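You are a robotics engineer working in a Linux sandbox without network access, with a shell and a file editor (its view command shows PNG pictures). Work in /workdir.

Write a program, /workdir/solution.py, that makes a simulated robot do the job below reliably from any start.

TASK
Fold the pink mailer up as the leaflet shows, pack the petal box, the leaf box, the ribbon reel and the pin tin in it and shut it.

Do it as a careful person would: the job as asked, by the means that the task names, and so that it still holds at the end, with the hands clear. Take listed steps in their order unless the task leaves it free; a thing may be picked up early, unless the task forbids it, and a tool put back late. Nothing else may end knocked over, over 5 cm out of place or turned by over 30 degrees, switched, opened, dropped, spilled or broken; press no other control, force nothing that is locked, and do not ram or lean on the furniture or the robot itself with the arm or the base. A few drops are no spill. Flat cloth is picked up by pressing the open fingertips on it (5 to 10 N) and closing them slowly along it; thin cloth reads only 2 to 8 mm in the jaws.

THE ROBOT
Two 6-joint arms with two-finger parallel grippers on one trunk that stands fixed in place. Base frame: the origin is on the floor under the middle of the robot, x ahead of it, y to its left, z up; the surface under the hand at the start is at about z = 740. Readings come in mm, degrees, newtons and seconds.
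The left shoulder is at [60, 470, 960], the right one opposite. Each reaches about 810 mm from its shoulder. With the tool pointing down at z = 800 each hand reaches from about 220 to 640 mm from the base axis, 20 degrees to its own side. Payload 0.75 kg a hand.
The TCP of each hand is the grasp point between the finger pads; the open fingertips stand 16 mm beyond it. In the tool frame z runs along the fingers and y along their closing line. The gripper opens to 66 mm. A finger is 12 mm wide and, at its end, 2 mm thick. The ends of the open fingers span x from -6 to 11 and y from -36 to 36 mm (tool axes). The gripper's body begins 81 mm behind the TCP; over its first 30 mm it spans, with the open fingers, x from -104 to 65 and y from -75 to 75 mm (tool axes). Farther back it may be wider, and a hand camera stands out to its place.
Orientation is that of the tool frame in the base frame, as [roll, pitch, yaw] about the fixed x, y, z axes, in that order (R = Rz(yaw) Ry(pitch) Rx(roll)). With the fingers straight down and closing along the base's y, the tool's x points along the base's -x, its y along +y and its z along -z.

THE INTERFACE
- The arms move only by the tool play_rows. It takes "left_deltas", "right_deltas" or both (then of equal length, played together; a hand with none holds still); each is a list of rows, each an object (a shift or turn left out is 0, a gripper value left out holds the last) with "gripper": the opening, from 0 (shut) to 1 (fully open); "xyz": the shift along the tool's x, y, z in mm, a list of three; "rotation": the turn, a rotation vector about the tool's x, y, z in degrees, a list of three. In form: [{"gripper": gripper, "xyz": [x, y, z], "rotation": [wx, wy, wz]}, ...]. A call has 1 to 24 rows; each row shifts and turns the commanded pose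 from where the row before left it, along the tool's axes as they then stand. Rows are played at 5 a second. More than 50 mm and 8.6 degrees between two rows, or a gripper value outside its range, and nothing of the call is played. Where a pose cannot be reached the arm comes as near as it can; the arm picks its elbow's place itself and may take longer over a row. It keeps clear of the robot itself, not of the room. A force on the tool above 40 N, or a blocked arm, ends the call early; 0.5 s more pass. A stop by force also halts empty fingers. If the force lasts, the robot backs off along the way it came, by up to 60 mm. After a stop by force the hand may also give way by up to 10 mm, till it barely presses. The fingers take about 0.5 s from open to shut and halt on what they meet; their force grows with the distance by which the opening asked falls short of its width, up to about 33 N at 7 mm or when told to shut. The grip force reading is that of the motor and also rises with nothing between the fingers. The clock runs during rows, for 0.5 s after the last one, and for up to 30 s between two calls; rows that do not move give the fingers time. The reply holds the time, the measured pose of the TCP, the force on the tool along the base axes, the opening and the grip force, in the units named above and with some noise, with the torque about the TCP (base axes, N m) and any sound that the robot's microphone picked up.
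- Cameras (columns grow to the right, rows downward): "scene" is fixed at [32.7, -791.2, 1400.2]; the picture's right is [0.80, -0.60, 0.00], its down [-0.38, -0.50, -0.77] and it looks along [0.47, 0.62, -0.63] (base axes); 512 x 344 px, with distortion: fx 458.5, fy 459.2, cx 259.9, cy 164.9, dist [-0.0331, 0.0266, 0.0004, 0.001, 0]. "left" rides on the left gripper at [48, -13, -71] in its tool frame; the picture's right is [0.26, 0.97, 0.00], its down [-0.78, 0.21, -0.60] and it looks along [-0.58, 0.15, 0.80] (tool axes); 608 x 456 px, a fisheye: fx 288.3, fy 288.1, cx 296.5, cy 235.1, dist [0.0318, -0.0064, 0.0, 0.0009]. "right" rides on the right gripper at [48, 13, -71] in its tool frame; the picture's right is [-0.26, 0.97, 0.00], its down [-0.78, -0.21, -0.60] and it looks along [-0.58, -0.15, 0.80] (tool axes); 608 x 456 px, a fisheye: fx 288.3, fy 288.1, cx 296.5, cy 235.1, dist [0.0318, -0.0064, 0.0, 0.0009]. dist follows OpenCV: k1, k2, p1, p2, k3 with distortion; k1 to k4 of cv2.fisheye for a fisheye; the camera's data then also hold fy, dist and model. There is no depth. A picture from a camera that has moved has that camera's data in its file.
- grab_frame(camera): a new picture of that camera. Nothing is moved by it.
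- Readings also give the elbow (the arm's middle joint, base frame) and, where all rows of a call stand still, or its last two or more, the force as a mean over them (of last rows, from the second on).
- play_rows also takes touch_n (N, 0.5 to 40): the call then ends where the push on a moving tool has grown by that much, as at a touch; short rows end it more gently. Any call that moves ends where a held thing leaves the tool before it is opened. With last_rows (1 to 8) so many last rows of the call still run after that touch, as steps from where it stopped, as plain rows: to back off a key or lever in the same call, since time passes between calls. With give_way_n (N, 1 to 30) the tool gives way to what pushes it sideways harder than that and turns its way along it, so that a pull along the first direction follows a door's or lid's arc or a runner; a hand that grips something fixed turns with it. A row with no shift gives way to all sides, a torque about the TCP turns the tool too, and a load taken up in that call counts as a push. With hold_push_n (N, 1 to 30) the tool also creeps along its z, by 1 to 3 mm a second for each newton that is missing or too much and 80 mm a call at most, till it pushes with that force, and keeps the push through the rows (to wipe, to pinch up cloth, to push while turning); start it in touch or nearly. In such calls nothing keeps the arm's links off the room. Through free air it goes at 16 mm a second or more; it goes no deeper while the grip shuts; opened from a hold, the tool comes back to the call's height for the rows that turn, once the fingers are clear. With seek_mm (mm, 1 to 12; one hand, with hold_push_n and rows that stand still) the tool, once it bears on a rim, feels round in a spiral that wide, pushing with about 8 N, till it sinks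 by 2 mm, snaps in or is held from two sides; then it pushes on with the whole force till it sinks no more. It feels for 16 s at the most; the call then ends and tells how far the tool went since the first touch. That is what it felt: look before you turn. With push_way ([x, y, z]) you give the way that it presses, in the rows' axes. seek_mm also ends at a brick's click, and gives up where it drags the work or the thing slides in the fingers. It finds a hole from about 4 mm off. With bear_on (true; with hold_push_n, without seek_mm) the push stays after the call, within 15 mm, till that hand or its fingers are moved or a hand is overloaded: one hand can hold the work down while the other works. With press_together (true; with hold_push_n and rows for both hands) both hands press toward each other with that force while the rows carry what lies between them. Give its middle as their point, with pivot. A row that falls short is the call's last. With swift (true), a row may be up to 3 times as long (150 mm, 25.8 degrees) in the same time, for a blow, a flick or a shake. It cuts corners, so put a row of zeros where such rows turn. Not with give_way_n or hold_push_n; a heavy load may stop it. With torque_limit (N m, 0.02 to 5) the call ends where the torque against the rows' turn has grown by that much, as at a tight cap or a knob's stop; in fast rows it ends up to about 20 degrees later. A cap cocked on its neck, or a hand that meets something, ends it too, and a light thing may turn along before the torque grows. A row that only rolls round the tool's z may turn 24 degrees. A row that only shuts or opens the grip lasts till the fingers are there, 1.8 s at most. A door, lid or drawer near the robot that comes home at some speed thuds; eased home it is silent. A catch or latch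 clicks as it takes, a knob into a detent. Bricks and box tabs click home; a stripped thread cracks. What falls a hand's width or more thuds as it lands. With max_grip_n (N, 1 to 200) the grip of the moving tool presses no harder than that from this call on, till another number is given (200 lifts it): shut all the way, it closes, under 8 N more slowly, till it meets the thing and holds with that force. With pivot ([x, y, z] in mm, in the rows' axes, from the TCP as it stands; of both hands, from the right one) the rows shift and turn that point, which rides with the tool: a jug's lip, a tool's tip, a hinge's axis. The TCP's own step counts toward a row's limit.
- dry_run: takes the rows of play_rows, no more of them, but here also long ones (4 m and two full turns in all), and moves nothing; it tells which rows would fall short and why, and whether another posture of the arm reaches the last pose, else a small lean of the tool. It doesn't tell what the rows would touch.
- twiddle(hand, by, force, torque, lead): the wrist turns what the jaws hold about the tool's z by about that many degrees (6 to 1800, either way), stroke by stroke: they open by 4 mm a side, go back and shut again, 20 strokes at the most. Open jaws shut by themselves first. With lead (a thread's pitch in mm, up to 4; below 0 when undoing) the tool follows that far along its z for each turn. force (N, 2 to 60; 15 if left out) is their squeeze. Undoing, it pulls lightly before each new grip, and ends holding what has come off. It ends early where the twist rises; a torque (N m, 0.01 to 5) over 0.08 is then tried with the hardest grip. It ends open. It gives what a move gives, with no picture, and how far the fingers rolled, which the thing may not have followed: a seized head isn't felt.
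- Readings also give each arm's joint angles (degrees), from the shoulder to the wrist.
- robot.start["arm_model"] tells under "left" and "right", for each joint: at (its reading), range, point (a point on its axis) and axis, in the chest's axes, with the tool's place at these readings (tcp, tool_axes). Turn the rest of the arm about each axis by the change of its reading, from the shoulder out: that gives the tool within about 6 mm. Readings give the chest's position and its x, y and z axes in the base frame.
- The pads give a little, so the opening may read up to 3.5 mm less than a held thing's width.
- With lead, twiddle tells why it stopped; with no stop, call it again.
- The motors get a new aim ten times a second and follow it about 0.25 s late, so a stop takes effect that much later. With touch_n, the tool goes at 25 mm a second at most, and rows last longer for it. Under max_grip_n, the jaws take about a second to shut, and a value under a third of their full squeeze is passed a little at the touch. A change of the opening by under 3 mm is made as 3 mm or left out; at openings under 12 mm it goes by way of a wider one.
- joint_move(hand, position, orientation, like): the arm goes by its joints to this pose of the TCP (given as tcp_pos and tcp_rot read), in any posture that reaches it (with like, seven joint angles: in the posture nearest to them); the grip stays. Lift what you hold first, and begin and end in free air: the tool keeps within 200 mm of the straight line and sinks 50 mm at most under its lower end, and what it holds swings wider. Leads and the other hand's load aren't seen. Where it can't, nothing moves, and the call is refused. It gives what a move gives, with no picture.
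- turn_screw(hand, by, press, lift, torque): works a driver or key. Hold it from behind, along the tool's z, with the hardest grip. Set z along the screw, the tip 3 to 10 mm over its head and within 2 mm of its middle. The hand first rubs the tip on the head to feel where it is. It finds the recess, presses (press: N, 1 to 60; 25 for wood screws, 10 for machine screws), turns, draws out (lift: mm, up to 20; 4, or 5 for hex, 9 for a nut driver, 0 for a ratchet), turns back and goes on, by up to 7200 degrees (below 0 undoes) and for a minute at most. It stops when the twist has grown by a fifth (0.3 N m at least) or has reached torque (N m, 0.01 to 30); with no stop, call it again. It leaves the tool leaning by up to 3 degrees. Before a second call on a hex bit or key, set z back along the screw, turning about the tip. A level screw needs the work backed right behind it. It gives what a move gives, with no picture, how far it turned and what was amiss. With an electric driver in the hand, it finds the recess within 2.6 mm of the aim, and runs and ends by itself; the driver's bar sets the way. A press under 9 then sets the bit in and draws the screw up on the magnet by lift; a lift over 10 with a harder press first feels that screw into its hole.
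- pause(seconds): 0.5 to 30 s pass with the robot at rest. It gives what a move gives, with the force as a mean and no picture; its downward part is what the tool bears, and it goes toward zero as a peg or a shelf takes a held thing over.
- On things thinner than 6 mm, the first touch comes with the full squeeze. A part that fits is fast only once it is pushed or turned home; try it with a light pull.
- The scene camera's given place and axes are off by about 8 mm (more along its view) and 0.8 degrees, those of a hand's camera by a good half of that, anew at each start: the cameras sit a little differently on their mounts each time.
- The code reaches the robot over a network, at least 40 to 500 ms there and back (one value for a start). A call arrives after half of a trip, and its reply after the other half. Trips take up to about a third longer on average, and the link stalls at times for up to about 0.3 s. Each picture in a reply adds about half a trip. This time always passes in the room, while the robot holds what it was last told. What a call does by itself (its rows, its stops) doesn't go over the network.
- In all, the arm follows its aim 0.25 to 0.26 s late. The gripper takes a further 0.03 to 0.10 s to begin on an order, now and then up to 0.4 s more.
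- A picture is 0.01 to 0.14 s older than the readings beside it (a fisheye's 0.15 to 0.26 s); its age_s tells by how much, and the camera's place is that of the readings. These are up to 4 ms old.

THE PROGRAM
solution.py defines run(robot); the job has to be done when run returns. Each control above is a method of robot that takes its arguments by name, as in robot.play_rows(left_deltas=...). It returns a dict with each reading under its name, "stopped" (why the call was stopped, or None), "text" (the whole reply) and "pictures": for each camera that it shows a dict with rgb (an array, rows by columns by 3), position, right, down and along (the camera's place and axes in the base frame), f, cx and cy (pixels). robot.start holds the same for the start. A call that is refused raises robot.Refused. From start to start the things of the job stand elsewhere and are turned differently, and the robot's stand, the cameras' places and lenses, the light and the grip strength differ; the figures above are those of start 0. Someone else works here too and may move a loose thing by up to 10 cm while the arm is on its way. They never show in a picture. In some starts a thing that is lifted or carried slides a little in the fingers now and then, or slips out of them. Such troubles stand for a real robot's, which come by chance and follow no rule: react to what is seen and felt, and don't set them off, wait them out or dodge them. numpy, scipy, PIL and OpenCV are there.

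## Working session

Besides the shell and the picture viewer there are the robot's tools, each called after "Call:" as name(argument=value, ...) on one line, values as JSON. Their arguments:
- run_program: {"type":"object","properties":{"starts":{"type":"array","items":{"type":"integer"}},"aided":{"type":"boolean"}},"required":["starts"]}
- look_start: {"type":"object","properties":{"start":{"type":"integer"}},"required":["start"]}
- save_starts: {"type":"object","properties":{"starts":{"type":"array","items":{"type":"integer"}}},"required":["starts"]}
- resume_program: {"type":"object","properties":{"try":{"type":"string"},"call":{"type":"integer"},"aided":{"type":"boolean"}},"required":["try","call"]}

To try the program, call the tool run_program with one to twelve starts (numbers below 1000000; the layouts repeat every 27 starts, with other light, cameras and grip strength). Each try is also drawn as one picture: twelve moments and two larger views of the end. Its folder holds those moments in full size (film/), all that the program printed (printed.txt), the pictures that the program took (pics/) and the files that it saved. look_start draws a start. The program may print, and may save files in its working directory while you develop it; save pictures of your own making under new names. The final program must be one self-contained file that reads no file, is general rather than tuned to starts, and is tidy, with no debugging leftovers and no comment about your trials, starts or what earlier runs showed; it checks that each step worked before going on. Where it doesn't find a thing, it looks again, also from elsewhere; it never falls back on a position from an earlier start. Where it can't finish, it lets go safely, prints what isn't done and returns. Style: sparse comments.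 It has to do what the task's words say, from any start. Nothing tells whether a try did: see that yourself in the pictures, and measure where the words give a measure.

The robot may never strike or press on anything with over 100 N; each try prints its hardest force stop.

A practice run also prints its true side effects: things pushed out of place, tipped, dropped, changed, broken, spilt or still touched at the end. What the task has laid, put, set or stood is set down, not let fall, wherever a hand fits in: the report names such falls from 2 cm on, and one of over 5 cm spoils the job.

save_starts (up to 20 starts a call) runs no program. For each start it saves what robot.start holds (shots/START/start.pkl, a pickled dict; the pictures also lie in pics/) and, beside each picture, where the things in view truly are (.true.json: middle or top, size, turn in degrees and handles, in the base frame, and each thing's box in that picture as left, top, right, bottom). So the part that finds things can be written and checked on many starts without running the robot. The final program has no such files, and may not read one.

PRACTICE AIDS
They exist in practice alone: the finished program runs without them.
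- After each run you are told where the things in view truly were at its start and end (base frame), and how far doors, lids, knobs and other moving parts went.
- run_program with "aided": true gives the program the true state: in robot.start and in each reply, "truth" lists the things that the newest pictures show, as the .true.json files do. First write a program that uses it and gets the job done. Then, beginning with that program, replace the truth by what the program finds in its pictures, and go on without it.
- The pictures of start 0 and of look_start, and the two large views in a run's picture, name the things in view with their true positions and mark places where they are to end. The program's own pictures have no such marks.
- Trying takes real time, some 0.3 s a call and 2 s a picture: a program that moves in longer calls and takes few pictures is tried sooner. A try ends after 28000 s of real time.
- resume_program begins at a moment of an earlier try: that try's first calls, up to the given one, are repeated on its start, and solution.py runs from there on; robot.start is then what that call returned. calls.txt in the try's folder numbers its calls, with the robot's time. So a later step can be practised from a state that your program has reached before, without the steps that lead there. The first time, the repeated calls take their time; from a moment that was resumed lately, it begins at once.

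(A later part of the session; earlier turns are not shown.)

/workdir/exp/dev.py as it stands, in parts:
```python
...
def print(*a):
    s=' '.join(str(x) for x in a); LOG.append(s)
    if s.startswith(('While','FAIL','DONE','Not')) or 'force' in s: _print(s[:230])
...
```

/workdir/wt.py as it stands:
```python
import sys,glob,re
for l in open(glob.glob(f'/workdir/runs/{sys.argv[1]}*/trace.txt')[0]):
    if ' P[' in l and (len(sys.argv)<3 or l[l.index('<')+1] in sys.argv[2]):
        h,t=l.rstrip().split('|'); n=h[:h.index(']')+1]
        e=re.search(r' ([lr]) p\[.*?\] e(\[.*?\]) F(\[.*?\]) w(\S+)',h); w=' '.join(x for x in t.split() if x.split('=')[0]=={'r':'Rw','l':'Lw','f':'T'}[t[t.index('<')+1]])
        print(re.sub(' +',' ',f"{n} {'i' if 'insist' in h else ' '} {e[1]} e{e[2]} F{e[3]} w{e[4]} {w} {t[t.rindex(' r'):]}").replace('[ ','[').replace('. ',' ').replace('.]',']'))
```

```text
start 29: the program ran to its end; ended at 1250 s after 663 calls; force stops 0; side effects: none; picture: runs/071_start29/film.png
truly, at the start (base frame, mm): pink mailer middle [317.0, -47.0, 741.0], turned -82.0 degrees; petal box middle [316.0, 302.0, 749.0], turned -133.0 degrees; pink mailer inside top [321.0, -47.0, 743.0], turned -82.0 degrees; leaf box middle [530.0, -306.0, 748.0], turned -2.0 degrees; ribbon reel middle [506.0, 164.0, 749.0], turned -87.0 degrees; pin tin middle [390.0, -415.0, 748.0], turned -122.0 degrees; pink mailer left outer wall middle [301.0, 66.0, 741.0], turned to -0.0 degrees (shut 90.0, open 0.0); pink mailer left wall top middle [297.0, 96.0, 741.0], turned to 0.0 degrees (shut 90.0, open 0.0); pink mailer left inner wall middle [293.0, 125.0, 741.0], turned to 0.0 degrees (shut 90.0, open 0.0); pink mailer left front ear middle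 [223.0, 49.0, 741.0], turned to -0.0 degrees (shut 90.0, open 0.0); pink mailer right outer wall middle [333.0, -161.0, 741.0], turned to -0.0 degrees (shut 90.0, open 0.0); pink mailer right wall top middle [337.0, -191.0, 741.0], turned to 0.0 degrees (shut 90.0, open 0.0); pink mailer left back ear middle [381.0, 71.0, 741.0], turned to 0.0 degrees (shut 90.0, open 0.0); pink mailer right front ear middle [253.0, -166.0, 741.0], turned to -0.0 degrees (shut 90.0, open 0.0); pink mailer right inner wall middle [341.0, -220.0, 741.0], turned to 0.0 degrees (shut 90.0, open 0.0); pink mailer right back ear middle [411.0, -144.0, 741.0], turned to 0.0 degrees (shut 90.0, open 0.0)
truly, at the end (base frame, mm): pink mailer inside top [355.0, 7.0, 743.0], turned -99.0 degrees; pink mailer left wall top middle [365.0, 92.0, 795.0], turned to 80.0 degrees (shut 90.0, open 0.0); pink mailer left outer wall middle [365.0, 95.0, 768.0], turned to 89.6 degrees (shut 90.0, open 0.0); pink mailer right wall top middle [338.0, -76.0, 795.0], turned to 84.8 degrees (shut 90.0, open 0.0); pink mailer left inner wall middle [364.0, 88.0, 770.0], turned to 99.1 degrees (shut 90.0, open 0.0); pink mailer right outer wall middle [338.0, -80.0, 768.0], turned to 89.5 degrees (shut 90.0, open 0.0); pink mailer right inner wall middle [339.0, -73.0, 769.0], turned to 94.4 degrees (shut 90.0, open 0.0); pink mailer right lid wing middle [341.0, -64.0, 773.0], turned to 103.3 degrees (shut 90.0, open 0.0); pink mailer lid middle [352.0, 8.0, 792.0], turned to 91.5 degrees (shut 90.0, open 0.0); pink mailer front wall middle [297.0, 16.0, 768.0], turned to 89.2 degrees (shut 90.0, open 0.0); pink mailer back wall middle [405.0, -1.0, 768.0], turned to 91.0 degrees (shut 90.0, open 0.0)
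truly, parts that move: pink mailer left outer wall turns from 90 (shut) to 0 (open) degrees: -0 at the start, -0 to 90.9 on the way, 89.6 at the end; pink mailer left wall top turns from 90 (shut) to 0 (open) degrees: 0 at the start, 0 to 93.5 on the way, 80 at the end; pink mailer left inner wall turns from 90 (shut) to 0 (open) degrees: 0 at the start, 0 to 108.8 on the way, 99.1 at the end; pink mailer left front ear turns from 90 (shut) to 0 (open) degrees: -0 at the start, -46.9 to 172 on the way, 89.5 at the end; pink mailer right outer wall turns from 90 (shut) to 0 (open) degrees: -0 at the start, -0 to 90.9 on the way, 89.5 at the end; pink mailer right wall top turns from 90 (shut) to 0 (open) degrees: 0 at the start, 0 to 99 on the way, 84.8 at the end; pink mailer left back ear turns from 90 (shut) to 0 (open) degrees: 0 at the start, -21.2 to 172 on the way, 89.5 at the end; pink mailer right front ear turns from 90 (shut) to 0 (open) degrees: -0 at the start, -46.9 to 172 on the way, 89.5 at the end
DONE
repeats {'turn the blank': 2} clicks 4

start 31: the program ran to its end; ended at 1250 s after 672 calls; force stops 0; side effects: none; picture: runs/071_start31/film.png
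truly, at the start (base frame, mm): pink mailer middle [359.0, -64.0, 741.0], turned -59.0 degrees; petal box middle [284.0, 336.0, 749.0], turned -180.0 degrees; pink mailer inside top [362.0, -62.0, 743.0], turned -59.0 degrees; leaf box middle [486.0, -385.0, 748.0], turned -162.0 degrees; ribbon reel middle [473.0, 219.0, 749.0], turned 93.0 degrees; pin tin middle [340.0, -288.0, 748.0], turned 169.0 degrees; pink mailer left back ear middle [371.0, 70.0, 741.0], turned to 0.0 degrees (shut 90.0, open 0.0); pink mailer left inner wall middle [269.0, 85.0, 741.0], turned to 0.0 degrees (shut 90.0, open 0.0); pink mailer left wall top middle [284.0, 60.0, 741.0], turned to 0.0 degrees (shut 90.0, open 0.0); pink mailer left outer wall middle [299.0, 35.0, 741.0], turned to -0.0 degrees (shut 90.0, open 0.0); pink mailer right front ear middle [347.0, -198.0, 741.0], turned to -0.0 degrees (shut 90.0, open 0.0); pink mailer left lid wing middle [447.0, 102.0, 741.0], turned to 0.0 degrees (shut 90.0, open 0.0); pink mailer right outer wall middle [418.0, -162.0, 741.0], turned to -0.0 degrees (shut 90.0, open 0.0); pink mailer right wall top middle [434.0, -188.0, 741.0], turned to 0.0 degrees (shut 90.0, open 0.0); pink mailer right inner wall middle [449.0, -213.0, 741.0], turned to 0.0 degrees (shut 90.0, open 0.0); pink mailer front wall middle [290.0, -106.0, 741.0], turned to 0.0 degrees (shut 90.0, open 0.0)
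truly, at the end (base frame, mm): pink mailer middle [353.0, 7.0, 741.0], turned -100.0 degrees; pink mailer inside top [357.0, 6.0, 743.0], turned -100.0 degrees; pink mailer left wall top middle [368.0, 91.0, 795.0], turned to 81.6 degrees (shut 90.0, open 0.0); pink mailer right wall top middle [338.0, -77.0, 795.0], turned to 81.6 degrees (shut 90.0, open 0.0); pink mailer left outer wall middle [368.0, 94.0, 768.0], turned to 89.5 degrees (shut 90.0, open 0.0); pink mailer left inner wall middle [367.0, 87.0, 769.0], turned to 97.6 degrees (shut 90.0, open 0.0); pink mailer right outer wall middle [338.0, -80.0, 768.0], turned to 89.5 degrees (shut 90.0, open 0.0); pink mailer right inner wall middle [339.0, -73.0, 769.0], turned to 97.5 degrees (shut 90.0, open 0.0); pink mailer right lid wing middle [341.0, -65.0, 773.0], turned to 103.2 degrees (shut 90.0, open 0.0); pink mailer lid middle [354.0, 7.0, 792.0], turned to 91.5 degrees (shut 90.0, open 0.0); pink mailer front wall middle [299.0, 16.0, 768.0], turned to 89.2 degrees (shut 90.0, open 0.0); pink mailer tuck flap middle [302.0, 16.0, 767.0], turned to 88.0 degrees (shut 90.0, open 0.0); pink mailer back wall middle [406.0, -2.0, 768.0], turned to 91.0 degrees (shut 90.0, open 0.0)
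truly, parts that move: pink mailer left back ear turns from 90 (shut) to 0 (open) degrees: 0 at the start, -21 to 172 on the way, 89.5 at the end; pink mailer left inner wall turns from 90 (shut) to 0 (open) degrees: 0 at the start, 0 to 110.2 on the way, 97.6 at the end; pink mailer left wall top turns from 90 (shut) to 0 (open) degrees: 0 at the start, 0 to 96 on the way, 81.6 at the end; pink mailer left outer wall turns from 90 (shut) to 0 (open) degrees: -0 at the start, -0 to 90.9 on the way, 89.5 at the end; pink mailer right front ear turns from 90 (shut) to 0 (open) degrees: -0 at the start, -49.5 to 172 on the way, 89.8 at the end; pink mailer left lid wing turns from 90 (shut) to 0 (open) degrees: 0 at the start, -0.5 to 172 on the way, 102.1 at the end; pink mailer right outer wall turns from 90 (shut) to 0 (open) degrees: -0 at the start, -0 to 90.9 on the way, 89.5 at the end; pink mailer right wall top turns from 90 (shut) to 0 (open) degrees: 0 at the start, 0 to 99 on the way, 81.6 at the end
DONE
repeats {} clicks 4

start 32: the program ran to its end; ended at 1257 s after 664 calls; force stops 0; side effects: none; picture: runs/071_start32/film.png
truly, at the start (base frame, mm): pink mailer middle [351.0, -71.0, 741.0], turned -78.0 degrees; petal box middle [391.0, 242.0, 749.0], turned 83.0 degrees; pink mailer inside top [354.0, -70.0, 743.0], turned -78.0 degrees; leaf box middle [381.0, -440.0, 748.0], turned -69.0 degrees; ribbon reel middle [530.0, 187.0, 749.0], turned -165.0 degrees; pin tin middle [530.0, -300.0, 748.0], turned -25.0 degrees; pink mailer left inner wall middle [314.0, 100.0, 741.0], turned to 0.0 degrees (shut 90.0, open 0.0); pink mailer left wall top middle [320.0, 71.0, 741.0], turned to 0.0 degrees (shut 90.0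, open 0.0); pink mailer left outer wall middle [326.0, 42.0, 741.0], turned to -0.0 degrees (shut 90.0, open 0.0); pink mailer left back ear middle [406.0, 52.0, 741.0], turned to 0.0 degrees (shut 90.0, open 0.0); pink mailer left front ear middle [250.0, 19.0, 741.0], turned to -0.0 degrees (shut 90.0, open 0.0); pink mailer right wall top middle [381.0, -212.0, 741.0], turned to 0.0 degrees (shut 90.0, open 0.0); pink mailer right outer wall middle [375.0, -183.0, 741.0], turned to -0.0 degrees (shut 90.0, open 0.0); pink mailer left lid wing middle [488.0, 57.0, 741.0], turned to 0.0 degrees (shut 90.0, open 0.0); pink mailer right inner wall middle [387.0, -241.0, 741.0], turned to 0.0 degrees (shut 90.0, open 0.0); pink mailer right front ear middle [296.0, -194.0, 741.0], turned to -0.0 degrees (shut 90.0, open 0.0)
truly, at the end (base frame, mm): pink mailer middle [343.0, 14.0, 741.0], turned -100.0 degrees; pink mailer inside top [347.0, 13.0, 743.0], turned -100.0 degrees; pink mailer left wall top middle [358.0, 98.0, 795.0], turned to 81.8 degrees (shut 90.0, open 0.0); pink mailer left outer wall middle [359.0, 101.0, 768.0], turned to 89.5 degrees (shut 90.0, open 0.0); pink mailer right wall top middle [328.0, -70.0, 795.0], turned to 84.1 degrees (shut 90.0, open 0.0); pink mailer left inner wall middle [358.0, 94.0, 769.0], turned to 97.4 degrees (shut 90.0, open 0.0); pink mailer right outer wall middle [328.0, -73.0, 768.0], turned to 89.5 degrees (shut 90.0, open 0.0); pink mailer right inner wall middle [329.0, -66.0, 769.0], turned to 95.0 degrees (shut 90.0, open 0.0); pink mailer right lid wing middle [331.0, -58.0, 773.0], turned to 103.2 degrees (shut 90.0, open 0.0); pink mailer lid middle [344.0, 14.0, 792.0], turned to 91.5 degrees (shut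 90.0, open 0.0); pink mailer front wall middle [289.0, 23.0, 768.0], turned to 89.2 degrees (shut 90.0, open 0.0); pink mailer tuck flap middle [292.0, 23.0, 767.0], turned to 88.0 degrees (shut 90.0, open 0.0); pink mailer back wall middle [396.0, 4.0, 768.0], turned to 91.0 degrees (shut 90.0, open 0.0)
truly, parts that move: pink mailer left inner wall turns from 90 (shut) to 0 (open) degrees: 0 at the start, 0 to 109.1 on the way, 97.4 at the end; pink mailer left wall top turns from 90 (shut) to 0 (open) degrees: 0 at the start, 0 to 98 on the way, 81.8 at the end; pink mailer left outer wall turns from 90 (shut) to 0 (open) degrees: -0 at the start, -0 to 90.9 on the way, 89.5 at the end; pink mailer left back ear turns from 90 (shut) to 0 (open) degrees: 0 at the start, -40.3 to 169.8 on the way, 89.6 at the end; pink mailer left front ear turns from 90 (shut) to 0 (open) degrees: -0 at the start, -35.8 to 172 on the way, 89.5 at the end; pink mailer right wall top turns from 90 (shut) to 0 (open) degrees: 0 at the start, 0 to 99 on the way, 84.1 at the end; pink mailer right outer wall turns from 90 (shut) to 0 (open) degrees: -0 at the start, -0 to 90.9 on the way, 89.5 at the end; pink mailer left lid wing turns from 90 (shut) to 0 (open) degrees: 0 at the start, -0.5 to 172 on the way, 102.1 at the end
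DONE
repeats {} clicks 4

start 35: the program ran to its end; ended at 1223 s after 670 calls; force stops 0; side effects: none; picture: runs/071_start35/film.png
truly, at the start (base frame, mm): pink mailer middle [327.0, 92.0, 741.0], turned -95.0 degrees; petal box middle [394.0, 425.0, 749.0], turned 168.0 degrees; pink mailer inside top [331.0, 92.0, 743.0], turned -95.0 degrees; leaf box middle [285.0, -286.0, 748.0], turned -173.0 degrees; ribbon reel middle [276.0, 339.0, 749.0], turned 147.0 degrees; pin tin middle [360.0, -179.0, 748.0], turned 54.0 degrees; pink mailer right wall top middle [314.0, -52.0, 741.0], turned to 0.0 degrees (shut 90.0, open 0.0); pink mailer right outer wall middle [316.0, -22.0, 741.0], turned to -0.0 degrees (shut 90.0, open 0.0); pink mailer right inner wall middle [311.0, -81.0, 741.0], turned to 0.0 degrees (shut 90.0, open 0.0); pink mailer left wall top middle [339.0, 237.0, 741.0], turned to 0.0 degrees (shut 90.0, open 0.0); pink mailer left outer wall middle [337.0, 207.0, 741.0], turned to -0.0 degrees (shut 90.0, open 0.0); pink mailer right front ear middle [238.0, -9.0, 741.0], turned to -0.0 degrees (shut 90.0, open 0.0); pink mailer left inner wall middle [342.0, 266.0, 741.0], turned to 0.0 degrees (shut 90.0, open 0.0); pink mailer left back ear middle [416.0, 194.0, 741.0], turned to 0.0 degrees (shut 90.0, open 0.0); pink mailer right back ear middle [396.0, -23.0, 741.0], turned to 0.0 degrees (shut 90.0, open 0.0); pink mailer left front ear middle [257.0, 208.0, 741.0], turned to -0.0 degrees (shut 90.0, open 0.0)
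truly, at the end (base frame, mm): pink mailer inside top [358.0, -5.0, 743.0], turned -105.0 degrees; pink mailer right wall top middle [332.0, -86.0, 795.0], turned to 81.9 degrees (shut 90.0, open 0.0); pink mailer left wall top middle [376.0, 79.0, 795.0], turned to 85.1 degrees (shut 90.0, open 0.0); pink mailer right outer wall middle [332.0, -89.0, 768.0], turned to 89.5 degrees (shut 90.0, open 0.0); pink mailer right inner wall middle [333.0, -82.0, 769.0], turned to 97.2 degrees (shut 90.0, open 0.0); pink mailer right lid wing middle [336.0, -74.0, 773.0], turned to 103.3 degrees (shut 90.0, open 0.0); pink mailer left outer wall middle [377.0, 82.0, 768.0], turned to 89.5 degrees (shut 90.0, open 0.0); pink mailer left inner wall middle [375.0, 75.0, 769.0], turned to 94.1 degrees (shut 90.0, open 0.0); pink mailer left lid wing middle [373.0, 67.0, 773.0], turned to 102.0 degrees (shut 90.0, open 0.0); pink mailer lid middle [355.0, -4.0, 792.0], turned to 91.5 degrees (shut 90.0, open 0.0); pink mailer front wall middle [301.0, 10.0, 768.0], turned to 89.2 degrees (shut 90.0, open 0.0); pink mailer tuck flap middle [304.0, 10.0, 767.0], turned to 88.0 degrees (shut 90.0, open 0.0); pink mailer back wall middle [406.0, -17.0, 768.0], turned to 91.0 degrees (shut 90.0, open 0.0)
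truly, parts that move: pink mailer right wall top turns from 90 (shut) to 0 (open) degrees: 0 at the start, 0 to 94.2 on the way, 81.9 at the end; pink mailer right outer wall turns from 90 (shut) to 0 (open) degrees: -0 at the start, -0 to 90.9 on the way, 89.5 at the end; pink mailer right inner wall turns from 90 (shut) to 0 (open) degrees: 0 at the start, 0 to 105.3 on the way, 97.2 at the end; pink mailer left wall top turns from 90 (shut) to 0 (open) degrees: 0 at the start, 0 to 99 on the way, 85.1 at the end; pink mailer left outer wall turns from 90 (shut) to 0 (open) degrees: -0 at the start, -0 to 90.9 on the way, 89.5 at the end; pink mailer right front ear turns from 90 (shut) to 0 (open) degrees: -0 at the start, -37.4 to 172 on the way, 89.5 at the end; pink mailer left inner wall turns from 90 (shut) to 0 (open) degrees: 0 at the start, 0 to 105.3 on the way, 94.1 at the end; pink mailer left back ear turns from 90 (shut) to 0 (open) degrees: 0 at the start, -40.5 to 172 on the way, 89.5 at the end
DONE
repeats {'raise the back wall': 3} clicks 4

start 36: the program ran to its end; ended at 1200 s after 663 calls; force stops 0; side effects: none; picture: runs/071_start36/film.png
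truly, at the start (base frame, mm): pink mailer middle [364.0, 74.0, 741.0], turned -69.0 degrees; petal box middle [534.0, 311.0, 749.0], turned -70.0 degrees; pink mailer inside top [368.0, 76.0, 743.0], turned -69.0 degrees; leaf box middle [593.0, -108.0, 748.0], turned 71.0 degrees; ribbon reel middle [369.0, 388.0, 749.0], turned 148.0 degrees; pin tin middle [274.0, -136.0, 748.0], turned 51.0 degrees; pink mailer right front ear middle [328.0, -56.0, 741.0], turned to -0.0 degrees (shut 90.0, open 0.0); pink mailer right outer wall middle [405.0, -33.0, 741.0], turned to -0.0 degrees (shut 90.0, open 0.0); pink mailer right wall top middle [416.0, -61.0, 741.0], turned to 0.0 degrees (shut 90.0, open 0.0); pink mailer left lid wing middle [481.0, 222.0, 741.0], turned to 0.0 degrees (shut 90.0, open 0.0); pink mailer right inner wall middle [426.0, -88.0, 741.0], turned to 0.0 degrees (shut 90.0, open 0.0); pink mailer left back ear middle [400.0, 204.0, 741.0], turned to 0.0 degrees (shut 90.0, open 0.0); pink mailer front wall middle [289.0, 46.0, 741.0], turned to 0.0 degrees (shut 90.0, open 0.0); pink mailer right back ear middle [477.0, 1.0, 741.0], turned to 0.0 degrees (shut 90.0, open 0.0); pink mailer left inner wall middle [302.0, 237.0, 741.0], turned to 0.0 degrees (shut 90.0, open 0.0); pink mailer left wall top middle [312.0, 210.0, 741.0], turned to 0.0 degrees (shut 90.0, open 0.0)
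truly, at the end (base frame, mm): pink mailer inside top [354.0, 9.0, 743.0], turned -103.0 degrees; pink mailer left wall top middle [369.0, 93.0, 795.0], turned to 82.2 degrees (shut 90.0, open 0.0); pink mailer left outer wall middle [370.0, 97.0, 768.0], turned to 89.5 degrees (shut 90.0, open 0.0); pink mailer right wall top middle [332.0, -73.0, 795.0], turned to 81.2 degrees (shut 90.0, open 0.0); pink mailer left inner wall middle [368.0, 90.0, 769.0], turned to 97.0 degrees (shut 90.0, open 0.0); pink mailer right outer wall middle [331.0, -76.0, 768.0], turned to 89.5 degrees (shut 90.0, open 0.0); pink mailer right inner wall middle [333.0, -69.0, 770.0], turned to 97.9 degrees (shut 90.0, open 0.0); pink mailer right lid wing middle [335.0, -61.0, 773.0], turned to 103.3 degrees (shut 90.0, open 0.0); pink mailer front wall middle [297.0, 22.0, 768.0], turned to 89.2 degrees (shut 90.0, open 0.0); pink mailer lid middle [351.0, 10.0, 792.0], turned to 91.5 degrees (shut 90.0, open 0.0); pink mailer tuck flap middle [300.0, 22.0, 767.0], turned to 88.0 degrees (shut 90.0, open 0.0); pink mailer back wall middle [403.0, -2.0, 768.0], turned to 91.0 degrees (shut 90.0, open 0.0)
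truly, parts that move: pink mailer right front ear turns from 90 (shut) to 0 (open) degrees: -0 at the start, -29.9 to 172 on the way, 89.5 at the end; pink mailer right outer wall turns from 90 (shut) to 0 (open) degrees: -0 at the start, -0 to 90.9 on the way, 89.5 at the end; pink mailer right wall top turns from 90 (shut) to 0 (open) degrees: 0 at the start, 0 to 99 on the way, 81.2 at the end; pink mailer left lid wing turns from 90 (shut) to 0 (open) degrees: 0 at the start, -0.5 to 172 on the way, 102.4 at the end; pink mailer right inner wall turns from 90 (shut) to 0 (open) degrees: 0 at the start, 0 to 104.6 on the way, 97.9 at the end; pink mailer left back ear turns from 90 (shut) to 0 (open) degrees: 0 at the start, -21.1 to 172 on the way, 89.5 at the end; pink mailer front wall turns from 90 (shut) to 0 (open) degrees: 0 at the start, 0 to 147.2 on the way, 89.2 at the end; pink mailer right back ear turns from 90 (shut) to 0 (open) degrees: 0 at the start, -40.4 to 172 on the way, 89.6 at the end
DONE
repeats {} clicks 4

start 37: the program ran to its end; ended at 1025 s after 562 calls; force stops 0; side effects: none; picture: runs/071_start37/film.png
truly, at the start (base frame, mm): pink mailer middle [356.0, -130.0, 741.0], turned -94.0 degrees; petal box middle [360.0, 234.0, 749.0], turned 36.0 degrees; pink mailer inside top [360.0, -130.0, 743.0], turned -94.0 degrees; leaf box middle [579.0, -346.0, 748.0], turned 112.0 degrees; ribbon reel middle [462.0, 271.0, 749.0], turned -68.0 degrees; pin tin middle [452.0, -354.0, 748.0], turned -4.0 degrees; pink mailer right back ear middle [428.0, -244.0, 741.0], turned to 0.0 degrees (shut 90.0, open 0.0); pink mailer right outer wall middle [348.0, -245.0, 741.0], turned to -0.0 degrees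 (shut 90.0, open 0.0); pink mailer right wall top middle [346.0, -274.0, 741.0], turned to 0.0 degrees (shut 90.0, open 0.0); pink mailer right inner wall middle [344.0, -304.0, 741.0], turned to 0.0 degrees (shut 90.0, open 0.0); pink mailer back wall middle [437.0, -136.0, 741.0], turned to -0.0 degrees (shut 90.0, open 0.0); pink mailer right front ear middle [269.0, -233.0, 741.0], turned to -0.0 degrees (shut 90.0, open 0.0); pink mailer right lid wing middle [511.0, -237.0, 741.0], turned to 0.0 degrees (shut 90.0, open 0.0); pink mailer front wall middle [276.0, -124.0, 741.0], turned to 0.0 degrees (shut 90.0, open 0.0); pink mailer lid middle [516.0, -141.0, 741.0], turned to -0.0 degrees (shut 90.0, open 0.0); pink mailer left front ear middle [284.0, -16.0, 741.0], turned to -0.0 degrees (shut 90.0, open 0.0)
truly, at the end (base frame, mm): pink mailer middle [369.0, 0.0, 741.0], turned -90.0 degrees; petal box middle [371.0, 27.0, 752.0], turned 0.0 degrees; pink mailer inside top [373.0, 0.0, 743.0], turned -90.0 degrees; leaf box middle [653.0, -364.0, 748.0], turned 110.0 degrees; ribbon reel middle [430.0, 333.0, 749.0], turned -69.0 degrees; pin tin middle [452.0, -354.0, 748.0], turned -4.0 degrees; pink mailer right wall top middle [368.0, -85.0, 795.0], turned to 81.6 degrees (shut 90.0, open 0.0); pink mailer left wall top middle [369.0, 85.0, 795.0], turned to 82.4 degrees (shut 90.0, open 0.0); pink mailer right lid wing middle [467.0, -97.0, 826.0], turned to -0.3 degrees (shut 90.0, open 0.0); pink mailer left lid wing middle [469.0, 96.0, 826.0], turned to -0.3 degrees (shut 90.0, open 0.0); pink mailer right outer wall middle [368.0, -89.0, 768.0], turned to 89.5 degrees (shut 90.0, open 0.0); pink mailer right front ear middle [337.0, -85.0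, 767.0], turned to 89.6 degrees (shut 90.0, open 0.0); pink mailer left outer wall middle [369.0, 88.0, 768.0], turned to 89.5 degrees (shut 90.0, open 0.0); pink mailer right inner wall middle [368.0, -81.0, 769.0], turned to 97.6 degrees (shut 90.0, open 0.0); pink mailer left inner wall middle [369.0, 81.0, 769.0], turned to 96.7 degrees (shut 90.0, open 0.0); pink mailer right back ear middle [399.0, -85.0, 767.0], turned to 89.6 degrees (shut 90.0, open 0.0)
truly, parts that move: pink mailer right back ear turns from 90 (shut) to 0 (open) degrees: 0 at the start, -21.2 to 172 on the way, 89.6 at the end; pink mailer right outer wall turns from 90 (shut) to 0 (open) degrees: -0 at the start, -0 to 90.9 on the way, 89.5 at the end; pink mailer right wall top turns from 90 (shut) to 0 (open) degrees: 0 at the start, 0 to 93.1 on the way, 81.6 at the end; pink mailer right inner wall turns from 90 (shut) to 0 (open) degrees: 0 at the start, 0 to 108.6 on the way, 97.6 at the end; pink mailer back wall turns from 90 (shut) to 0 (open) degrees: -0 at the start, -0 to 151.1 on the way, 89.2 at the end; pink mailer right front ear turns from 90 (shut) to 0 (open) degrees: -0 at the start, -57.1 to 172 on the way, 89.6 at the end; pink mailer right lid wing turns from 90 (shut) to 0 (open) degrees: 0 at the start, -0.3 to 0.2 on the way, -0.3 at the end; pink mailer front wall turns from 90 (shut) to 0 (open) degrees: 0 at the start, 0 to 154.2 on the way, 89.4 at the end
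While trying to pack the leaf box: the leaf box could not be picked up.
While trying to pack the leaf box: the leaf box could not be picked up.
While trying to pack the leaf box: the leaf box could not be picked up.
While trying to pack the leaf box: the leaf box could not be picked up.
While trying to pack the leaf box: the leaf box could not be picked up.
FAIL Failed('could not pack the leaf box') run:2496 pack:2128 work_through:1346
repeats {'turn the blank': 2, 'pack the leaf box': 5} clicks 4

start 38: the program ran to its end; ended at 1323 s after 699 calls; force stops 0; side effects: none; picture: runs/071_start38/film.png
truly, at the start (base frame, mm): pink mailer middle [250.0, 33.0, 741.0], turned -108.0 degrees; petal box middle [353.0, 422.0, 749.0], turned 105.0 degrees; pink mailer inside top [253.0, 32.0, 743.0], turned -108.0 degrees; leaf box middle [375.0, -253.0, 748.0], turned 103.0 degrees; ribbon reel middle [383.0, 248.0, 749.0], turned 76.0 degrees; pin tin middle [270.0, -223.0, 748.0], turned -157.0 degrees; pink mailer left inner wall middle [305.0, 198.0, 741.0], turned to 0.0 degrees (shut 90.0, open 0.0); pink mailer left wall top middle [296.0, 170.0, 741.0], turned to 0.0 degrees (shut 90.0, open 0.0); pink mailer right back ear middle [291.0, -95.0, 741.0], turned to 0.0 degrees (shut 90.0, open 0.0); pink mailer left outer wall middle [286.0, 142.0, 741.0], turned to -0.0 degrees (shut 90.0, open 0.0); pink mailer right outer wall middle [213.0, -76.0, 741.0], turned to -0.0 degrees (shut 90.0, open 0.0); pink mailer left back ear middle [360.0, 111.0, 741.0], turned to 0.0 degrees (shut 90.0, open 0.0); pink mailer right wall top middle [204.0, -105.0, 741.0], turned to 0.0 degrees (shut 90.0, open 0.0); pink mailer right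 inner wall middle [194.0, -132.0, 741.0], turned to 0.0 degrees (shut 90.0, open 0.0); pink mailer right lid wing middle [372.0, -110.0, 741.0], turned to 0.0 degrees (shut 90.0, open 0.0); pink mailer left front ear middle [209.0, 161.0, 741.0], turned to -0.0 degrees (shut 90.0, open 0.0)
truly, at the end (base frame, mm): pink mailer inside top [348.0, 1.0, 743.0], turned -103.0 degrees; pink mailer left wall top middle [363.0, 85.0, 795.0], turned to 82.3 degrees (shut 90.0, open 0.0); pink mailer right wall top middle [325.0, -81.0, 795.0], turned to 81.5 degrees (shut 90.0, open 0.0); pink mailer left outer wall middle [364.0, 88.0, 768.0], turned to 89.5 degrees (shut 90.0, open 0.0); pink mailer right outer wall middle [324.0, -84.0, 768.0], turned to 89.5 degrees (shut 90.0, open 0.0); pink mailer left inner wall middle [363.0, 82.0, 769.0], turned to 96.8 degrees (shut 90.0, open 0.0); pink mailer right inner wall middle [326.0, -77.0, 769.0], turned to 97.7 degrees (shut 90.0, open 0.0); pink mailer right lid wing middle [328.0, -69.0, 773.0], turned to 103.2 degrees (shut 90.0, open 0.0); pink mailer lid middle [345.0, 2.0, 792.0], turned to 91.5 degrees (shut 90.0, open 0.0); pink mailer front wall middle [291.0, 15.0, 768.0], turned to 89.1 degrees (shut 90.0, open 0.0); pink mailer tuck flap middle [294.0, 14.0, 767.0], turned to 88.0 degrees (shut 90.0, open 0.0); pink mailer back wall middle [397.0, -10.0, 768.0], turned to 91.0 degrees (shut 90.0, open 0.0)
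truly, parts that move: pink mailer left inner wall turns from 90 (shut) to 0 (open) degrees: 0 at the start, 0 to 110.2 on the way, 96.8 at the end; pink mailer left wall top turns from 90 (shut) to 0 (open) degrees: 0 at the start, 0 to 99 on the way, 82.3 at the end; pink mailer right back ear turns from 90 (shut) to 0 (open) degrees: 0 at the start, -62.4 to 172 on the way, 89.5 at the end; pink mailer left outer wall turns from 90 (shut) to 0 (open) degrees: -0 at the start, -0 to 90.9 on the way, 89.5 at the end; pink mailer right outer wall turns from 90 (shut) to 0 (open) degrees: -0 at the start, -0 to 90.8 on the way, 89.5 at the end; pink mailer left back ear turns from 90 (shut) to 0 (open) degrees: 0 at the start, -62.4 to 172 on the way, 89.5 at the end; pink mailer right wall top turns from 90 (shut) to 0 (open) degrees: 0 at the start, 0 to 98.6 on the way, 81.5 at the end; pink mailer right inner wall turns from 90 (shut) to 0 (open) degrees: 0 at the start, 0 to 107.8 on the way, 97.7 at the end
DONE
repeats {'turn the blank': 2, 'lift the flap': 2} clicks 4

start 39: the program ran to its end; ended at 1234 s after 642 calls; force stops 0; side effects: none; picture: runs/071_start39/film.png
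truly, at the start (base frame, mm): pink mailer middle [265.0, 85.0, 741.0], turned -102.0 degrees; petal box middle [495.0, 305.0, 749.0], turned 70.0 degrees; pink mailer inside top [269.0, 84.0, 743.0], turned -102.0 degrees; leaf box middle [331.0, -184.0, 748.0], turned 59.0 degrees; ribbon reel middle [381.0, 308.0, 749.0], turned 57.0 degrees; pin tin middle [314.0, -318.0, 748.0], turned -149.0 degrees; pink mailer left back ear middle [366.0, 174.0, 741.0], turned to 0.0 degrees (shut 90.0, open 0.0); pink mailer left inner wall middle [302.0, 255.0, 741.0], turned to 0.0 degrees (shut 90.0, open 0.0); pink mailer left wall top middle [296.0, 226.0, 741.0], turned to 0.0 degrees (shut 90.0, open 0.0); pink mailer left outer wall middle [289.0, 197.0, 741.0], turned to -0.0 degrees (shut 90.0, open 0.0); pink mailer left lid wing middle [443.0, 144.0, 741.0], turned to 0.0 degrees (shut 90.0, open 0.0); pink mailer left front ear middle [210.0, 208.0, 741.0], turned to -0.0 degrees (shut 90.0, open 0.0); pink mailer back wall middle [344.0, 68.0, 741.0], turned to -0.0 degrees (shut 90.0, open 0.0); pink mailer right back ear middle [319.0, -38.0, 741.0], turned to 0.0 degrees (shut 90.0, open 0.0); pink mailer right lid wing middle [402.0, -44.0, 741.0], turned to 0.0 degrees (shut 90.0, open 0.0); pink mailer lid middle [422.0, 51.0, 741.0], turned to -0.0 degrees (shut 90.0, open 0.0)
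truly, at the end (base frame, mm): pink mailer inside top [346.0, -4.0, 743.0], turned -102.0 degrees; pink mailer left wall top middle [359.0, 80.0, 795.0], turned to 85.1 degrees (shut 90.0, open 0.0); pink mailer right wall top middle [324.0, -87.0, 795.0], turned to 81.5 degrees (shut 90.0, open 0.0); pink mailer left outer wall middle [360.0, 83.0, 768.0], turned to 89.5 degrees (shut 90.0, open 0.0); pink mailer right outer wall middle [324.0, -90.0, 768.0], turned to 89.5 degrees (shut 90.0, open 0.0); pink mailer left inner wall middle [358.0, 76.0, 769.0], turned to 94.1 degrees (shut 90.0, open 0.0); pink mailer right inner wall middle [325.0, -83.0, 769.0], turned to 97.6 degrees (shut 90.0, open 0.0); pink mailer left lid wing middle [357.0, 68.0, 773.0], turned to 102.2 degrees (shut 90.0, open 0.0); pink mailer right lid wing middle [327.0, -74.0, 773.0], turned to 103.2 degrees (shut 90.0, open 0.0); pink mailer lid middle [342.0, -3.0, 792.0], turned to 91.5 degrees (shut 90.0, open 0.0); pink mailer front wall middle [288.0, 8.0, 768.0], turned to 89.2 degrees (shut 90.0, open 0.0); pink mailer tuck flap middle [291.0, 7.0, 767.0], turned to 88.0 degrees (shut 90.0, open 0.0); pink mailer back wall middle [395.0, -14.0, 768.0], turned to 91.0 degrees (shut 90.0, open 0.0)
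truly, parts that move: pink mailer left back ear turns from 90 (shut) to 0 (open) degrees: 0 at the start, -40.6 to 172 on the way, 89.5 at the end; pink mailer left inner wall turns from 90 (shut) to 0 (open) degrees: 0 at the start, 0 to 109.7 on the way, 94.1 at the end; pink mailer left wall top turns from 90 (shut) to 0 (open) degrees: 0 at the start, 0 to 99 on the way, 85.1 at the end; pink mailer left outer wall turns from 90 (shut) to 0 (open) degrees: -0 at the start, -0 to 90.9 on the way, 89.5 at the end; pink mailer left lid wing turns from 90 (shut) to 0 (open) degrees: 0 at the start, -0.4 to 172 on the way, 102.2 at the end; pink mailer left front ear turns from 90 (shut) to 0 (open) degrees: -0 at the start, -59.9 to 172 on the way, 89.6 at the end; pink mailer back wall turns from 90 (shut) to 0 (open) degrees: -0 at the start, -0 to 151.3 on the way, 91 at the end; pink mailer right back ear turns from 90 (shut) to 0 (open) degrees: 0 at the start, -21.1 to 171.4 on the way, 89.5 at the end
DONE
repeats {'raise the front wall': 3} clicks 4

start 46: the program ran to its end; ended at 1285 s after 662 calls; force stops 0; side effects: none; picture: runs/071_start46/film.png
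truly, at the start (base frame, mm): pink mailer middle [363.0, -73.0, 741.0], turned -99.0 degrees; petal box middle [522.0, 129.0, 749.0], turned -27.0 degrees; pink mailer inside top [367.0, -73.0, 743.0], turned -99.0 degrees; leaf box middle [300.0, -395.0, 748.0], turned 107.0 degrees; ribbon reel middle [355.0, 196.0, 749.0], turned -174.0 degrees; pin tin middle [520.0, -291.0, 748.0], turned -179.0 degrees; pink mailer left front ear middle [301.0, 47.0, 741.0], turned to -0.0 degrees (shut 90.0, open 0.0); pink mailer right inner wall middle [337.0, -245.0, 741.0], turned to 0.0 degrees (shut 90.0, open 0.0); pink mailer front wall middle [284.0, -61.0, 741.0], turned to 0.0 degrees (shut 90.0, open 0.0); pink mailer left outer wall middle [381.0, 41.0, 741.0], turned to -0.0 degrees (shut 90.0, open 0.0); pink mailer left wall top middle [385.0, 70.0, 741.0], turned to 0.0 degrees (shut 90.0, open 0.0); pink mailer right wall top middle [342.0, -216.0, 741.0], turned to 0.0 degrees (shut 90.0, open 0.0); pink mailer right back ear middle [426.0, -192.0, 741.0], turned to 0.0 degrees (shut 90.0, open 0.0); pink mailer left inner wall middle [389.0, 99.0, 741.0], turned to 0.0 degrees (shut 90.0, open 0.0); pink mailer right outer wall middle [346.0, -187.0, 741.0], turned to -0.0 degrees (shut 90.0, open 0.0); pink mailer right lid wing middle [509.0, -192.0, 741.0], turned to 0.0 degrees (shut 90.0, open 0.0)
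truly, at the end (base frame, mm): pink mailer inside top [353.0, 2.0, 743.0], turned -103.0 degrees; pink mailer right wall top middle [330.0, -80.0, 795.0], turned to 82.6 degrees (shut 90.0, open 0.0); pink mailer left wall top middle [368.0, 86.0, 795.0], turned to 85.6 degrees (shut 90.0, open 0.0); pink mailer right outer wall middle [329.0, -83.0, 768.0], turned to 89.5 degrees (shut 90.0, open 0.0); pink mailer left outer wall middle [369.0, 89.0, 768.0], turned to 89.5 degrees (shut 90.0, open 0.0); pink mailer right inner wall middle [330.0, -76.0, 769.0], turned to 96.5 degrees (shut 90.0, open 0.0); pink mailer right lid wing middle [333.0, -68.0, 773.0], turned to 103.3 degrees (shut 90.0, open 0.0); pink mailer left lid wing middle [366.0, 74.0, 773.0], turned to 102.4 degrees (shut 90.0, open 0.0); pink mailer front wall middle [295.0, 16.0, 768.0], turned to 89.2 degrees (shut 90.0, open 0.0); pink mailer tuck flap middle [298.0, 15.0, 767.0], turned to 88.0 degrees (shut 90.0, open 0.0); pink mailer lid middle [349.0, 3.0, 792.0], turned to 91.5 degrees (shut 90.0, open 0.0); pink mailer back wall middle [401.0, -9.0, 768.0], turned to 91.0 degrees (shut 90.0, open 0.0)
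truly, parts that move: pink mailer left front ear turns from 90 (shut) to 0 (open) degrees: -0 at the start, -33.9 to 172 on the way, 90 at the end; pink mailer right inner wall turns from 90 (shut) to 0 (open) degrees: 0 at the start, 0 to 110.5 on the way, 96.5 at the end; pink mailer front wall turns from 90 (shut) to 0 (open) degrees: 0 at the start, 0 to 148.1 on the way, 89.2 at the end; pink mailer left outer wall turns from 90 (shut) to 0 (open) degrees: -0 at the start, -0 to 90.9 on the way, 89.5 at the end; pink mailer left wall top turns from 90 (shut) to 0 (open) degrees: 0 at the start, 0 to 99 on the way, 85.6 at the end; pink mailer right wall top turns from 90 (shut) to 0 (open) degrees: 0 at the start, 0 to 98.8 on the way, 82.6 at the end; pink mailer right back ear turns from 90 (shut) to 0 (open) degrees: 0 at the start, -36.4 to 172 on the way, 89.5 at the end; pink mailer left inner wall turns from 90 (shut) to 0 (open) degrees: 0 at the start, 0 to 102.5 on the way, 93.6 at the end
DONE
repeats {'turn the blank': 2} clicks 4
```

```bash
cd /workdir; grep -n -i "leaf" runs/071_start37/log.txt | cut -c1-150 | head -30; cat src/j_things.py
```

```text
2:   [45] survey leaf box True [ 576.  -347.5  112. ] err [-3.  -1.5  0. ] z748 t0
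51:[389] 753s pack the leaf box
52:   [393] hover leaf box True [ 574.8 -347.2  111.8] err [-4.2 -1.2 -0.2] z748 t0
53:   [395] hover leaf box True [ 650.8 -365.7  109.5] err [-2.2 -1.7 -0.5] z748 t0
54:   [400] search leaf box True [ 650.5 -367.5  109.5] err [-2.5 -3.5 -0.5] z748 t0
55:   [407] search leaf box True [ 651.2 -366.7  109.5] err [-1.8 -2.7 -0.5] z748 t0
56:   [414] search leaf box True [ 651.3 -366.8  109.5] err [-1.7 -2.8 -0.5] z748 t0
57:While trying to pack the leaf box: the leaf box could not be picked up.
60:[426] 819s pack the leaf box
61:   [433] search leaf box True [ 650.5 -366.7  109.5] err [-2.5 -2.7 -0.5] z748 t0
62:   [440] search leaf box True [ 652.  -367.5  109.5] err [-1.  -3.5 -0.5] z748 t0
63:   [447] search leaf box True [ 650.5 -366.   109.5] err [-2.5 -2.  -0.5] z748 t0
64:While trying to pack the leaf box: the leaf box could not be picked up.
67:[459] 870s pack the leaf box
68:   [466] search leaf box True [ 651.3 -366.8  109.7] err [-1.7 -2.8 -0.3] z748 t0
69:   [473] search leaf box True [ 650.5 -366.   110.7] err [-2.5 -2.   0.7] z748 t0
70:   [480] search leaf box True [ 651.2 -366.7  109.5] err [-1.8 -2.7 -0.5] z748 t0
71:While trying to pack the leaf box: the leaf box could not be picked up.
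74:[492] 920s pack the leaf box
75:   [499] search leaf box True [ 651.2 -366.7  109.5] err [-1.8 -2.7 -0.5] z748 t0
76:   [506] search leaf box True [ 650.5 -366.8  109.5] err [-2.5 -2.8 -0.5] z748 t0
77:   [513] search leaf box True [ 651.2 -366.7  110.7] err [-1.8 -2.7  0.7] z748 t0
78:While trying to pack the leaf box: the leaf box could not be picked up.
81:[525] 971s pack the leaf box
82:   [532] search leaf box True [ 650.5 -366.7  109.5] err [-2.5 -2.7 -0.5] z748 t0
83:   [539] search leaf box True [ 650.5 -366.7  110.5] err [-2.5 -2.7  0.5] z748 t0
84:   [546] search leaf box True [ 652.  -367.5  109.5] err [-1.  -3.5 -0.5] z748 t0
85:While trying to pack the leaf box: the leaf box could not be picked up.
88:FAIL Failed('could not pack the leaf box') run:2496 pack:2128 work_through:1346


# ---------------------------------------------------------------- handling the things

GRASP_Z, CARRY_Z, GENTLE = 5.0, 34.0, 8
BOX_STATION = vec(365, 0, -90)


def grips(bench, arm, thing):
    """Tool turns with which the arm can take the thing, the most upright and comfortable first."""
    near = [other.points() for other in bench.things if other is not thing and other.base < 1]
    near = np.concatenate(near + [np.zeros((0, 3))])
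    obstacles, p = bench.obstacles(arm), thing.middle(GRASP_Z)
    for lean in (0, 10, 20, 30, 40):
        found = []
        for yaw in range(0, 360, 20) if thing.round else thing.place[2] + vec(0, 180):
            for R in (frame(-EZ, x=rot_z(yaw)[:, 0]) @ rot_y(tilt) for tilt in {lean, -lean}):
                comfort = ease(arm, [(p, R), (p + EZ * 45, R), (p - R[:, 2] * 90, R)])
                if comfort < 0:
                    continue
                q = arm.joints_for(p, R)
                room = bench.room(arm, q, OPEN, obstacles)[[0, 4]].min() + 7
                room = min(room, gaps((p, R), OPEN, near)[0], hand_points((p, R), OPEN)[:len(CASING_POINTS), 2].min() - TABLE - 25)
                if room > 0:
                    found.append((min(comfort, 15) + 2 * min(room, 12) - abs(q[5] + 90) / 20, R))
        if found:
            return max(found, key=lambda f: f[0])[1]
    return None


def hover(bench, arm, thing, R, sure):
    """Comes down to the thing in stages, looking at each. Gives the tool's turn, or None if the thing has gone."""
    body = bench.body
    for stage in range(4):
        place = thing.place
        if stage == 0:
            bench.travel(arm, thing.middle(GRASP_Z) - R[:, 2] * 90, R, OPEN)
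        else:
            body.move(arm, thing.middle(GRASP_Z + 30), R, free=True, rest=1)
            body.settle(arm)
        if not sight(bench, thing, [body.picture(arm.hand)], 130) and not sure:
            return None
        turn = 0 if thing.round else wrap(thing.place[2] - place[2], 180)
        moved = norm((thing.place - place)[:2])
        if moved > 25 or abs(turn) > 15:
            return None
        R = rot_z(turn) @ R
        if stage and moved < 8:
            return R
    return None


def holds(arm, thing):
    return -6 < arm.width - thing.width < 4


def pick(bench, thing):
    """Takes the thing up, a little above the table. Gives the arm that holds it."""
    body = bench.body
    for attempt in range(8):
        searched = attempt in (2, 4, 6)
        if searched:
            search(bench, thing)
        for arm in sorted(bench.arms, key=lambda arm: -arm.side * thing.place[1]):
            bench.park(bench.other(arm))
            R = grips(bench, arm, thing)
            if R is not None:
                break
        R = None if R is None else hover(bench, arm, thing, R, searched)
        if R is None:
            continue
        p = thing.middle(GRASP_Z)
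        body.move(arm, p + EZ * 20, R, speed=60, free=True)
        body.settle(arm)
        body.move(arm, p, speed=40)
        body.stay(arm, 5, grip=0, max_grip_n=GENTLE)
        if holds(arm, thing):
            body.move(arm, p + EZ * (CARRY_Z - GRASP_Z), speed=50)
            if holds(arm, thing):
                return arm
        bench.let_go(arm, OPEN, EZ * 60)
    raise Failed(f'the {thing.name} could not be picked up')


def low_way(arm, p, R):
    """Poses straight across to p, the wrist turning the way that its joints allow."""
    goal, start = arm.joints_for(p, R), arm.target()[0]
    if goal is None:
        raise Failed(f'the {arm.hand} arm cannot reach {np.round(p)}')
    return [(start + (p - start) * t, arm.pose_at(arm.aim + (goal - arm.aim) * t)[1]) for t in np.linspace(0, 1, 9)[1:]]


def lower(bench, arm, z):
    """Lowers the hand in short moves to that height, or until something bears it. Tells whether it got there."""
    p = arm.target()[0]
    for height in np.linspace(p[2], z, 2 + int(abs(p[2] - z) / 16))[1:]:
        bench.body.move(arm, vec(*p[:2], height), speed=50, free=True)
        if arm.pose()[0][2] > height + 6:
            return False
    return True


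def set_down(bench, arm, thing, z, opening=20):
    """Lowers the thing till it stands, the fingertips to that height at most, and lets go. Tells whether it was still held."""
    body, p = bench.body, arm.target()[0]
    if p[2] < z + 10 or lower(bench, arm, z + 9):
        body.settle(arm)
        if holds(arm, thing):
            body.move(arm, vec(*p[:2], z - 1), speed=20, push=-2 * EZ, rest=1)
    held = holds(arm, thing)
    body.stay(arm, 4, grip=min(OPEN, thing.width + opening), max_grip_n=200)
    body.stay(arm, 1, push=NO_PUSH)
    body.move(arm, vec(*p[:2], TABLE + 75), speed=50)
    return held


def carry(bench, way, thing, *more):
    """Picks the thing up and takes it on its way. If that fails it is set down before the hand backs off."""
    arm = pick(bench, thing)
    try:
        way(bench, arm, thing, *more)
    except Failed:
        if arm.grip < 1 and holds(arm, thing):
            set_down(bench, arm, thing, TABLE + GRASP_Z)
        raise


def work_area(bench):
    """The cells of the table that the mailer and the low hands will pass over."""
    station = flat_station(bench)
    mask = np.any([footprint(Mailer(*place)) for place in slide(bench.mailer.place, station)], 0)
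    for place in (station, BOX_STATION):
        mask |= np.linalg.norm(GRID - place[:2], axis=-1) < 210
    for place, x, ys in ((station, 60, (0, 310)), (BOX_STATION, 260, (-45, 45))):
        local = (GRID - place[:2]) @ rot_z(place[2])[:2, :2]
        mask |= (np.abs(local[..., 0]) < x) & (local[..., 1] > ys[0]) & (local[..., 1] < ys[1])
    return mask


def out_of_the_way(bench, thing, area):
    arm = bench.left if thing.place[1] > 0 else bench.right
    upright = ease(arm, [(thing.middle(z), DOWN) for z in (GRASP_Z, 95)]) > 0
    return upright and np.linalg.norm(GRID[area] - thing.place[:2], axis=1).min() > thing.length / 2 + 25


def put_aside(bench, arm, thing, area):
    start, R = arm.target()
    free = (cv2.erode(bench.table.open, disc(7), borderValue=0) > 0) & (cv2.dilate(area.astype(np.uint8), disc(7.5)) == 0)
    free &= GRID[..., 1] * arm.side > 0
    for other in bench.things:
        free &= other is thing or np.linalg.norm(GRID - other.place[:2], axis=-1) > 100
    places = sorted(GRID[free], key=lambda p: norm(p - start[:2]) + 0.5 * norm(p - (340, 380 * arm.side)))
    for p, turn in ((vec(*place, TABLE + GRASP_Z), turn) for place in places for turn in (0, 35, -35)):
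        if all(ease(arm, [(p + EZ * z, tool) for z in (0, 90)]) > 8 for tool in (DOWN, rot_z(turn) @ R)):
            bench.body.play({arm: arm.line(low_way(arm, vec(*p[:2], start[2]), rot_z(turn) @ R), 80)}, free=True)
            break
    else:
        p, turn = vec(*start[:2], TABLE + GRASP_Z), 0
    if set_down(bench, arm, thing, p[2]):
        thing.place = vec(*p[:2], thing.place[2] + turn)
    else:
        search(bench, thing)


def clear_table(bench):
    area = work_area(bench)
    bench.work_through(*((f'put the {thing.name} aside', partial(out_of_the_way, bench, thing, area),
                          partial(carry, bench, put_aside, thing, area))
                         for thing in sorted(bench.things, key=lambda thing: -abs(thing.place[1]))))
```

```bash
cd /workdir; for d in runs/071_*; do b=$(basename $d); echo -n "$b "; for k in r l f; do python3 wt.py $b $k | grep -o " r[0-9]* a-\?[0-9]* d\[[-0-9 ]*" | python3 -c "
import sys,re
v=[list(map(int,re.findall(r'-?\d+',l))) for l in sys.stdin]; v=[x for x in v if x[1]>10]
print('$k', (min(x[0] for x in v),max(x[0] for x in v),max(x[3] for x in v)) if v else '-',end='  ')"; done; echo; done; grep -h -B1 -A4 "lift the flap" runs/071_start53/log.txt runs/071_start38/log.txt | cut -c1-120
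```

```text
071_start27 r (25, 34, 12)  l (29, 35, 6)  f (30, 38, 15)  
071_start29 r (29, 34, 11)  l (30, 36, 5)  f (34, 39, 14)  
071_start31 r (28, 34, 14)  l (30, 36, 4)  f (35, 39, 14)  
071_start32 r (28, 34, 11)  l (30, 36, 6)  f (36, 39, 11)  
071_start35 r (29, 35, 9)  l (30, 37, 5)  f (36, 39, 7)  
071_start36 r (27, 35, 9)  l (31, 38, 3)  f (35, 41, 9)  
071_start37 r -  l -  f -  
071_start38 r (28, 35, 10)  l (28, 36, 6)  f (36, 40, 11)  
071_start39 r (29, 34, 8)  l (30, 35, 4)  f (34, 40, 15)  
071_start40 r (29, 35, 12)  l (31, 35, 6)  f (36, 39, 8)  
071_start46 r (28, 35, 9)  l (30, 36, 4)  f (36, 40, 10)  
071_start53 r (26, 35, 14)  l (29, 36, 6)  f (33, 38, 20)  
   [141] 242s drag l [0.8] M 383,-46 -16 (+2.5 +1.3 -0.2 z1 t0)
[141] 242s lift the flap
   [158] 275s pry l [0.81] M 381,-46 -17 (+2.5 +1.9 +0.5 z1 t0)
[158] 275s lift the flap
   [174] 307s pry l [0.76] M 382,-46 -17 (+1.2 +2.6 +0.3 z1 t0)
[174] 307s lift the flap
   [189] 339s pry l [0.8] M 389,-51 -15 (+1.2 +1.6 -0.0 z1 t0) T=10
[189] 339s raise the front wall
   [211] 384s pry r [0.83] M 393,-49 -16 (+3.2 +0.5 +0.1 z1 t0) F=6 T=10
[211] 384s raise the front wall
--
   [139] 241s drag l [0.84] M 318,45 -162 (-4.3 -4.1 +0.0 z1 t0)
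[139] 241s lift the flap
   [155] 275s pry r [0.73] M 317,52 -162 (-6.0 -0.8 +0.1 z1 t0) T=2
[155] 275s lift the flap
   [171] 308s pry r [0.74] M 325,61 -164 (-6.7 -0.6 -0.3 z1 t0) T=13
[171] 308s raise the front wall
   [188] 343s pry l [0.83] M 327,55 -164 (-4.3 -4.6 -0.5 z1 t0) F=10 T=13
[188] 343s raise the front wall
```

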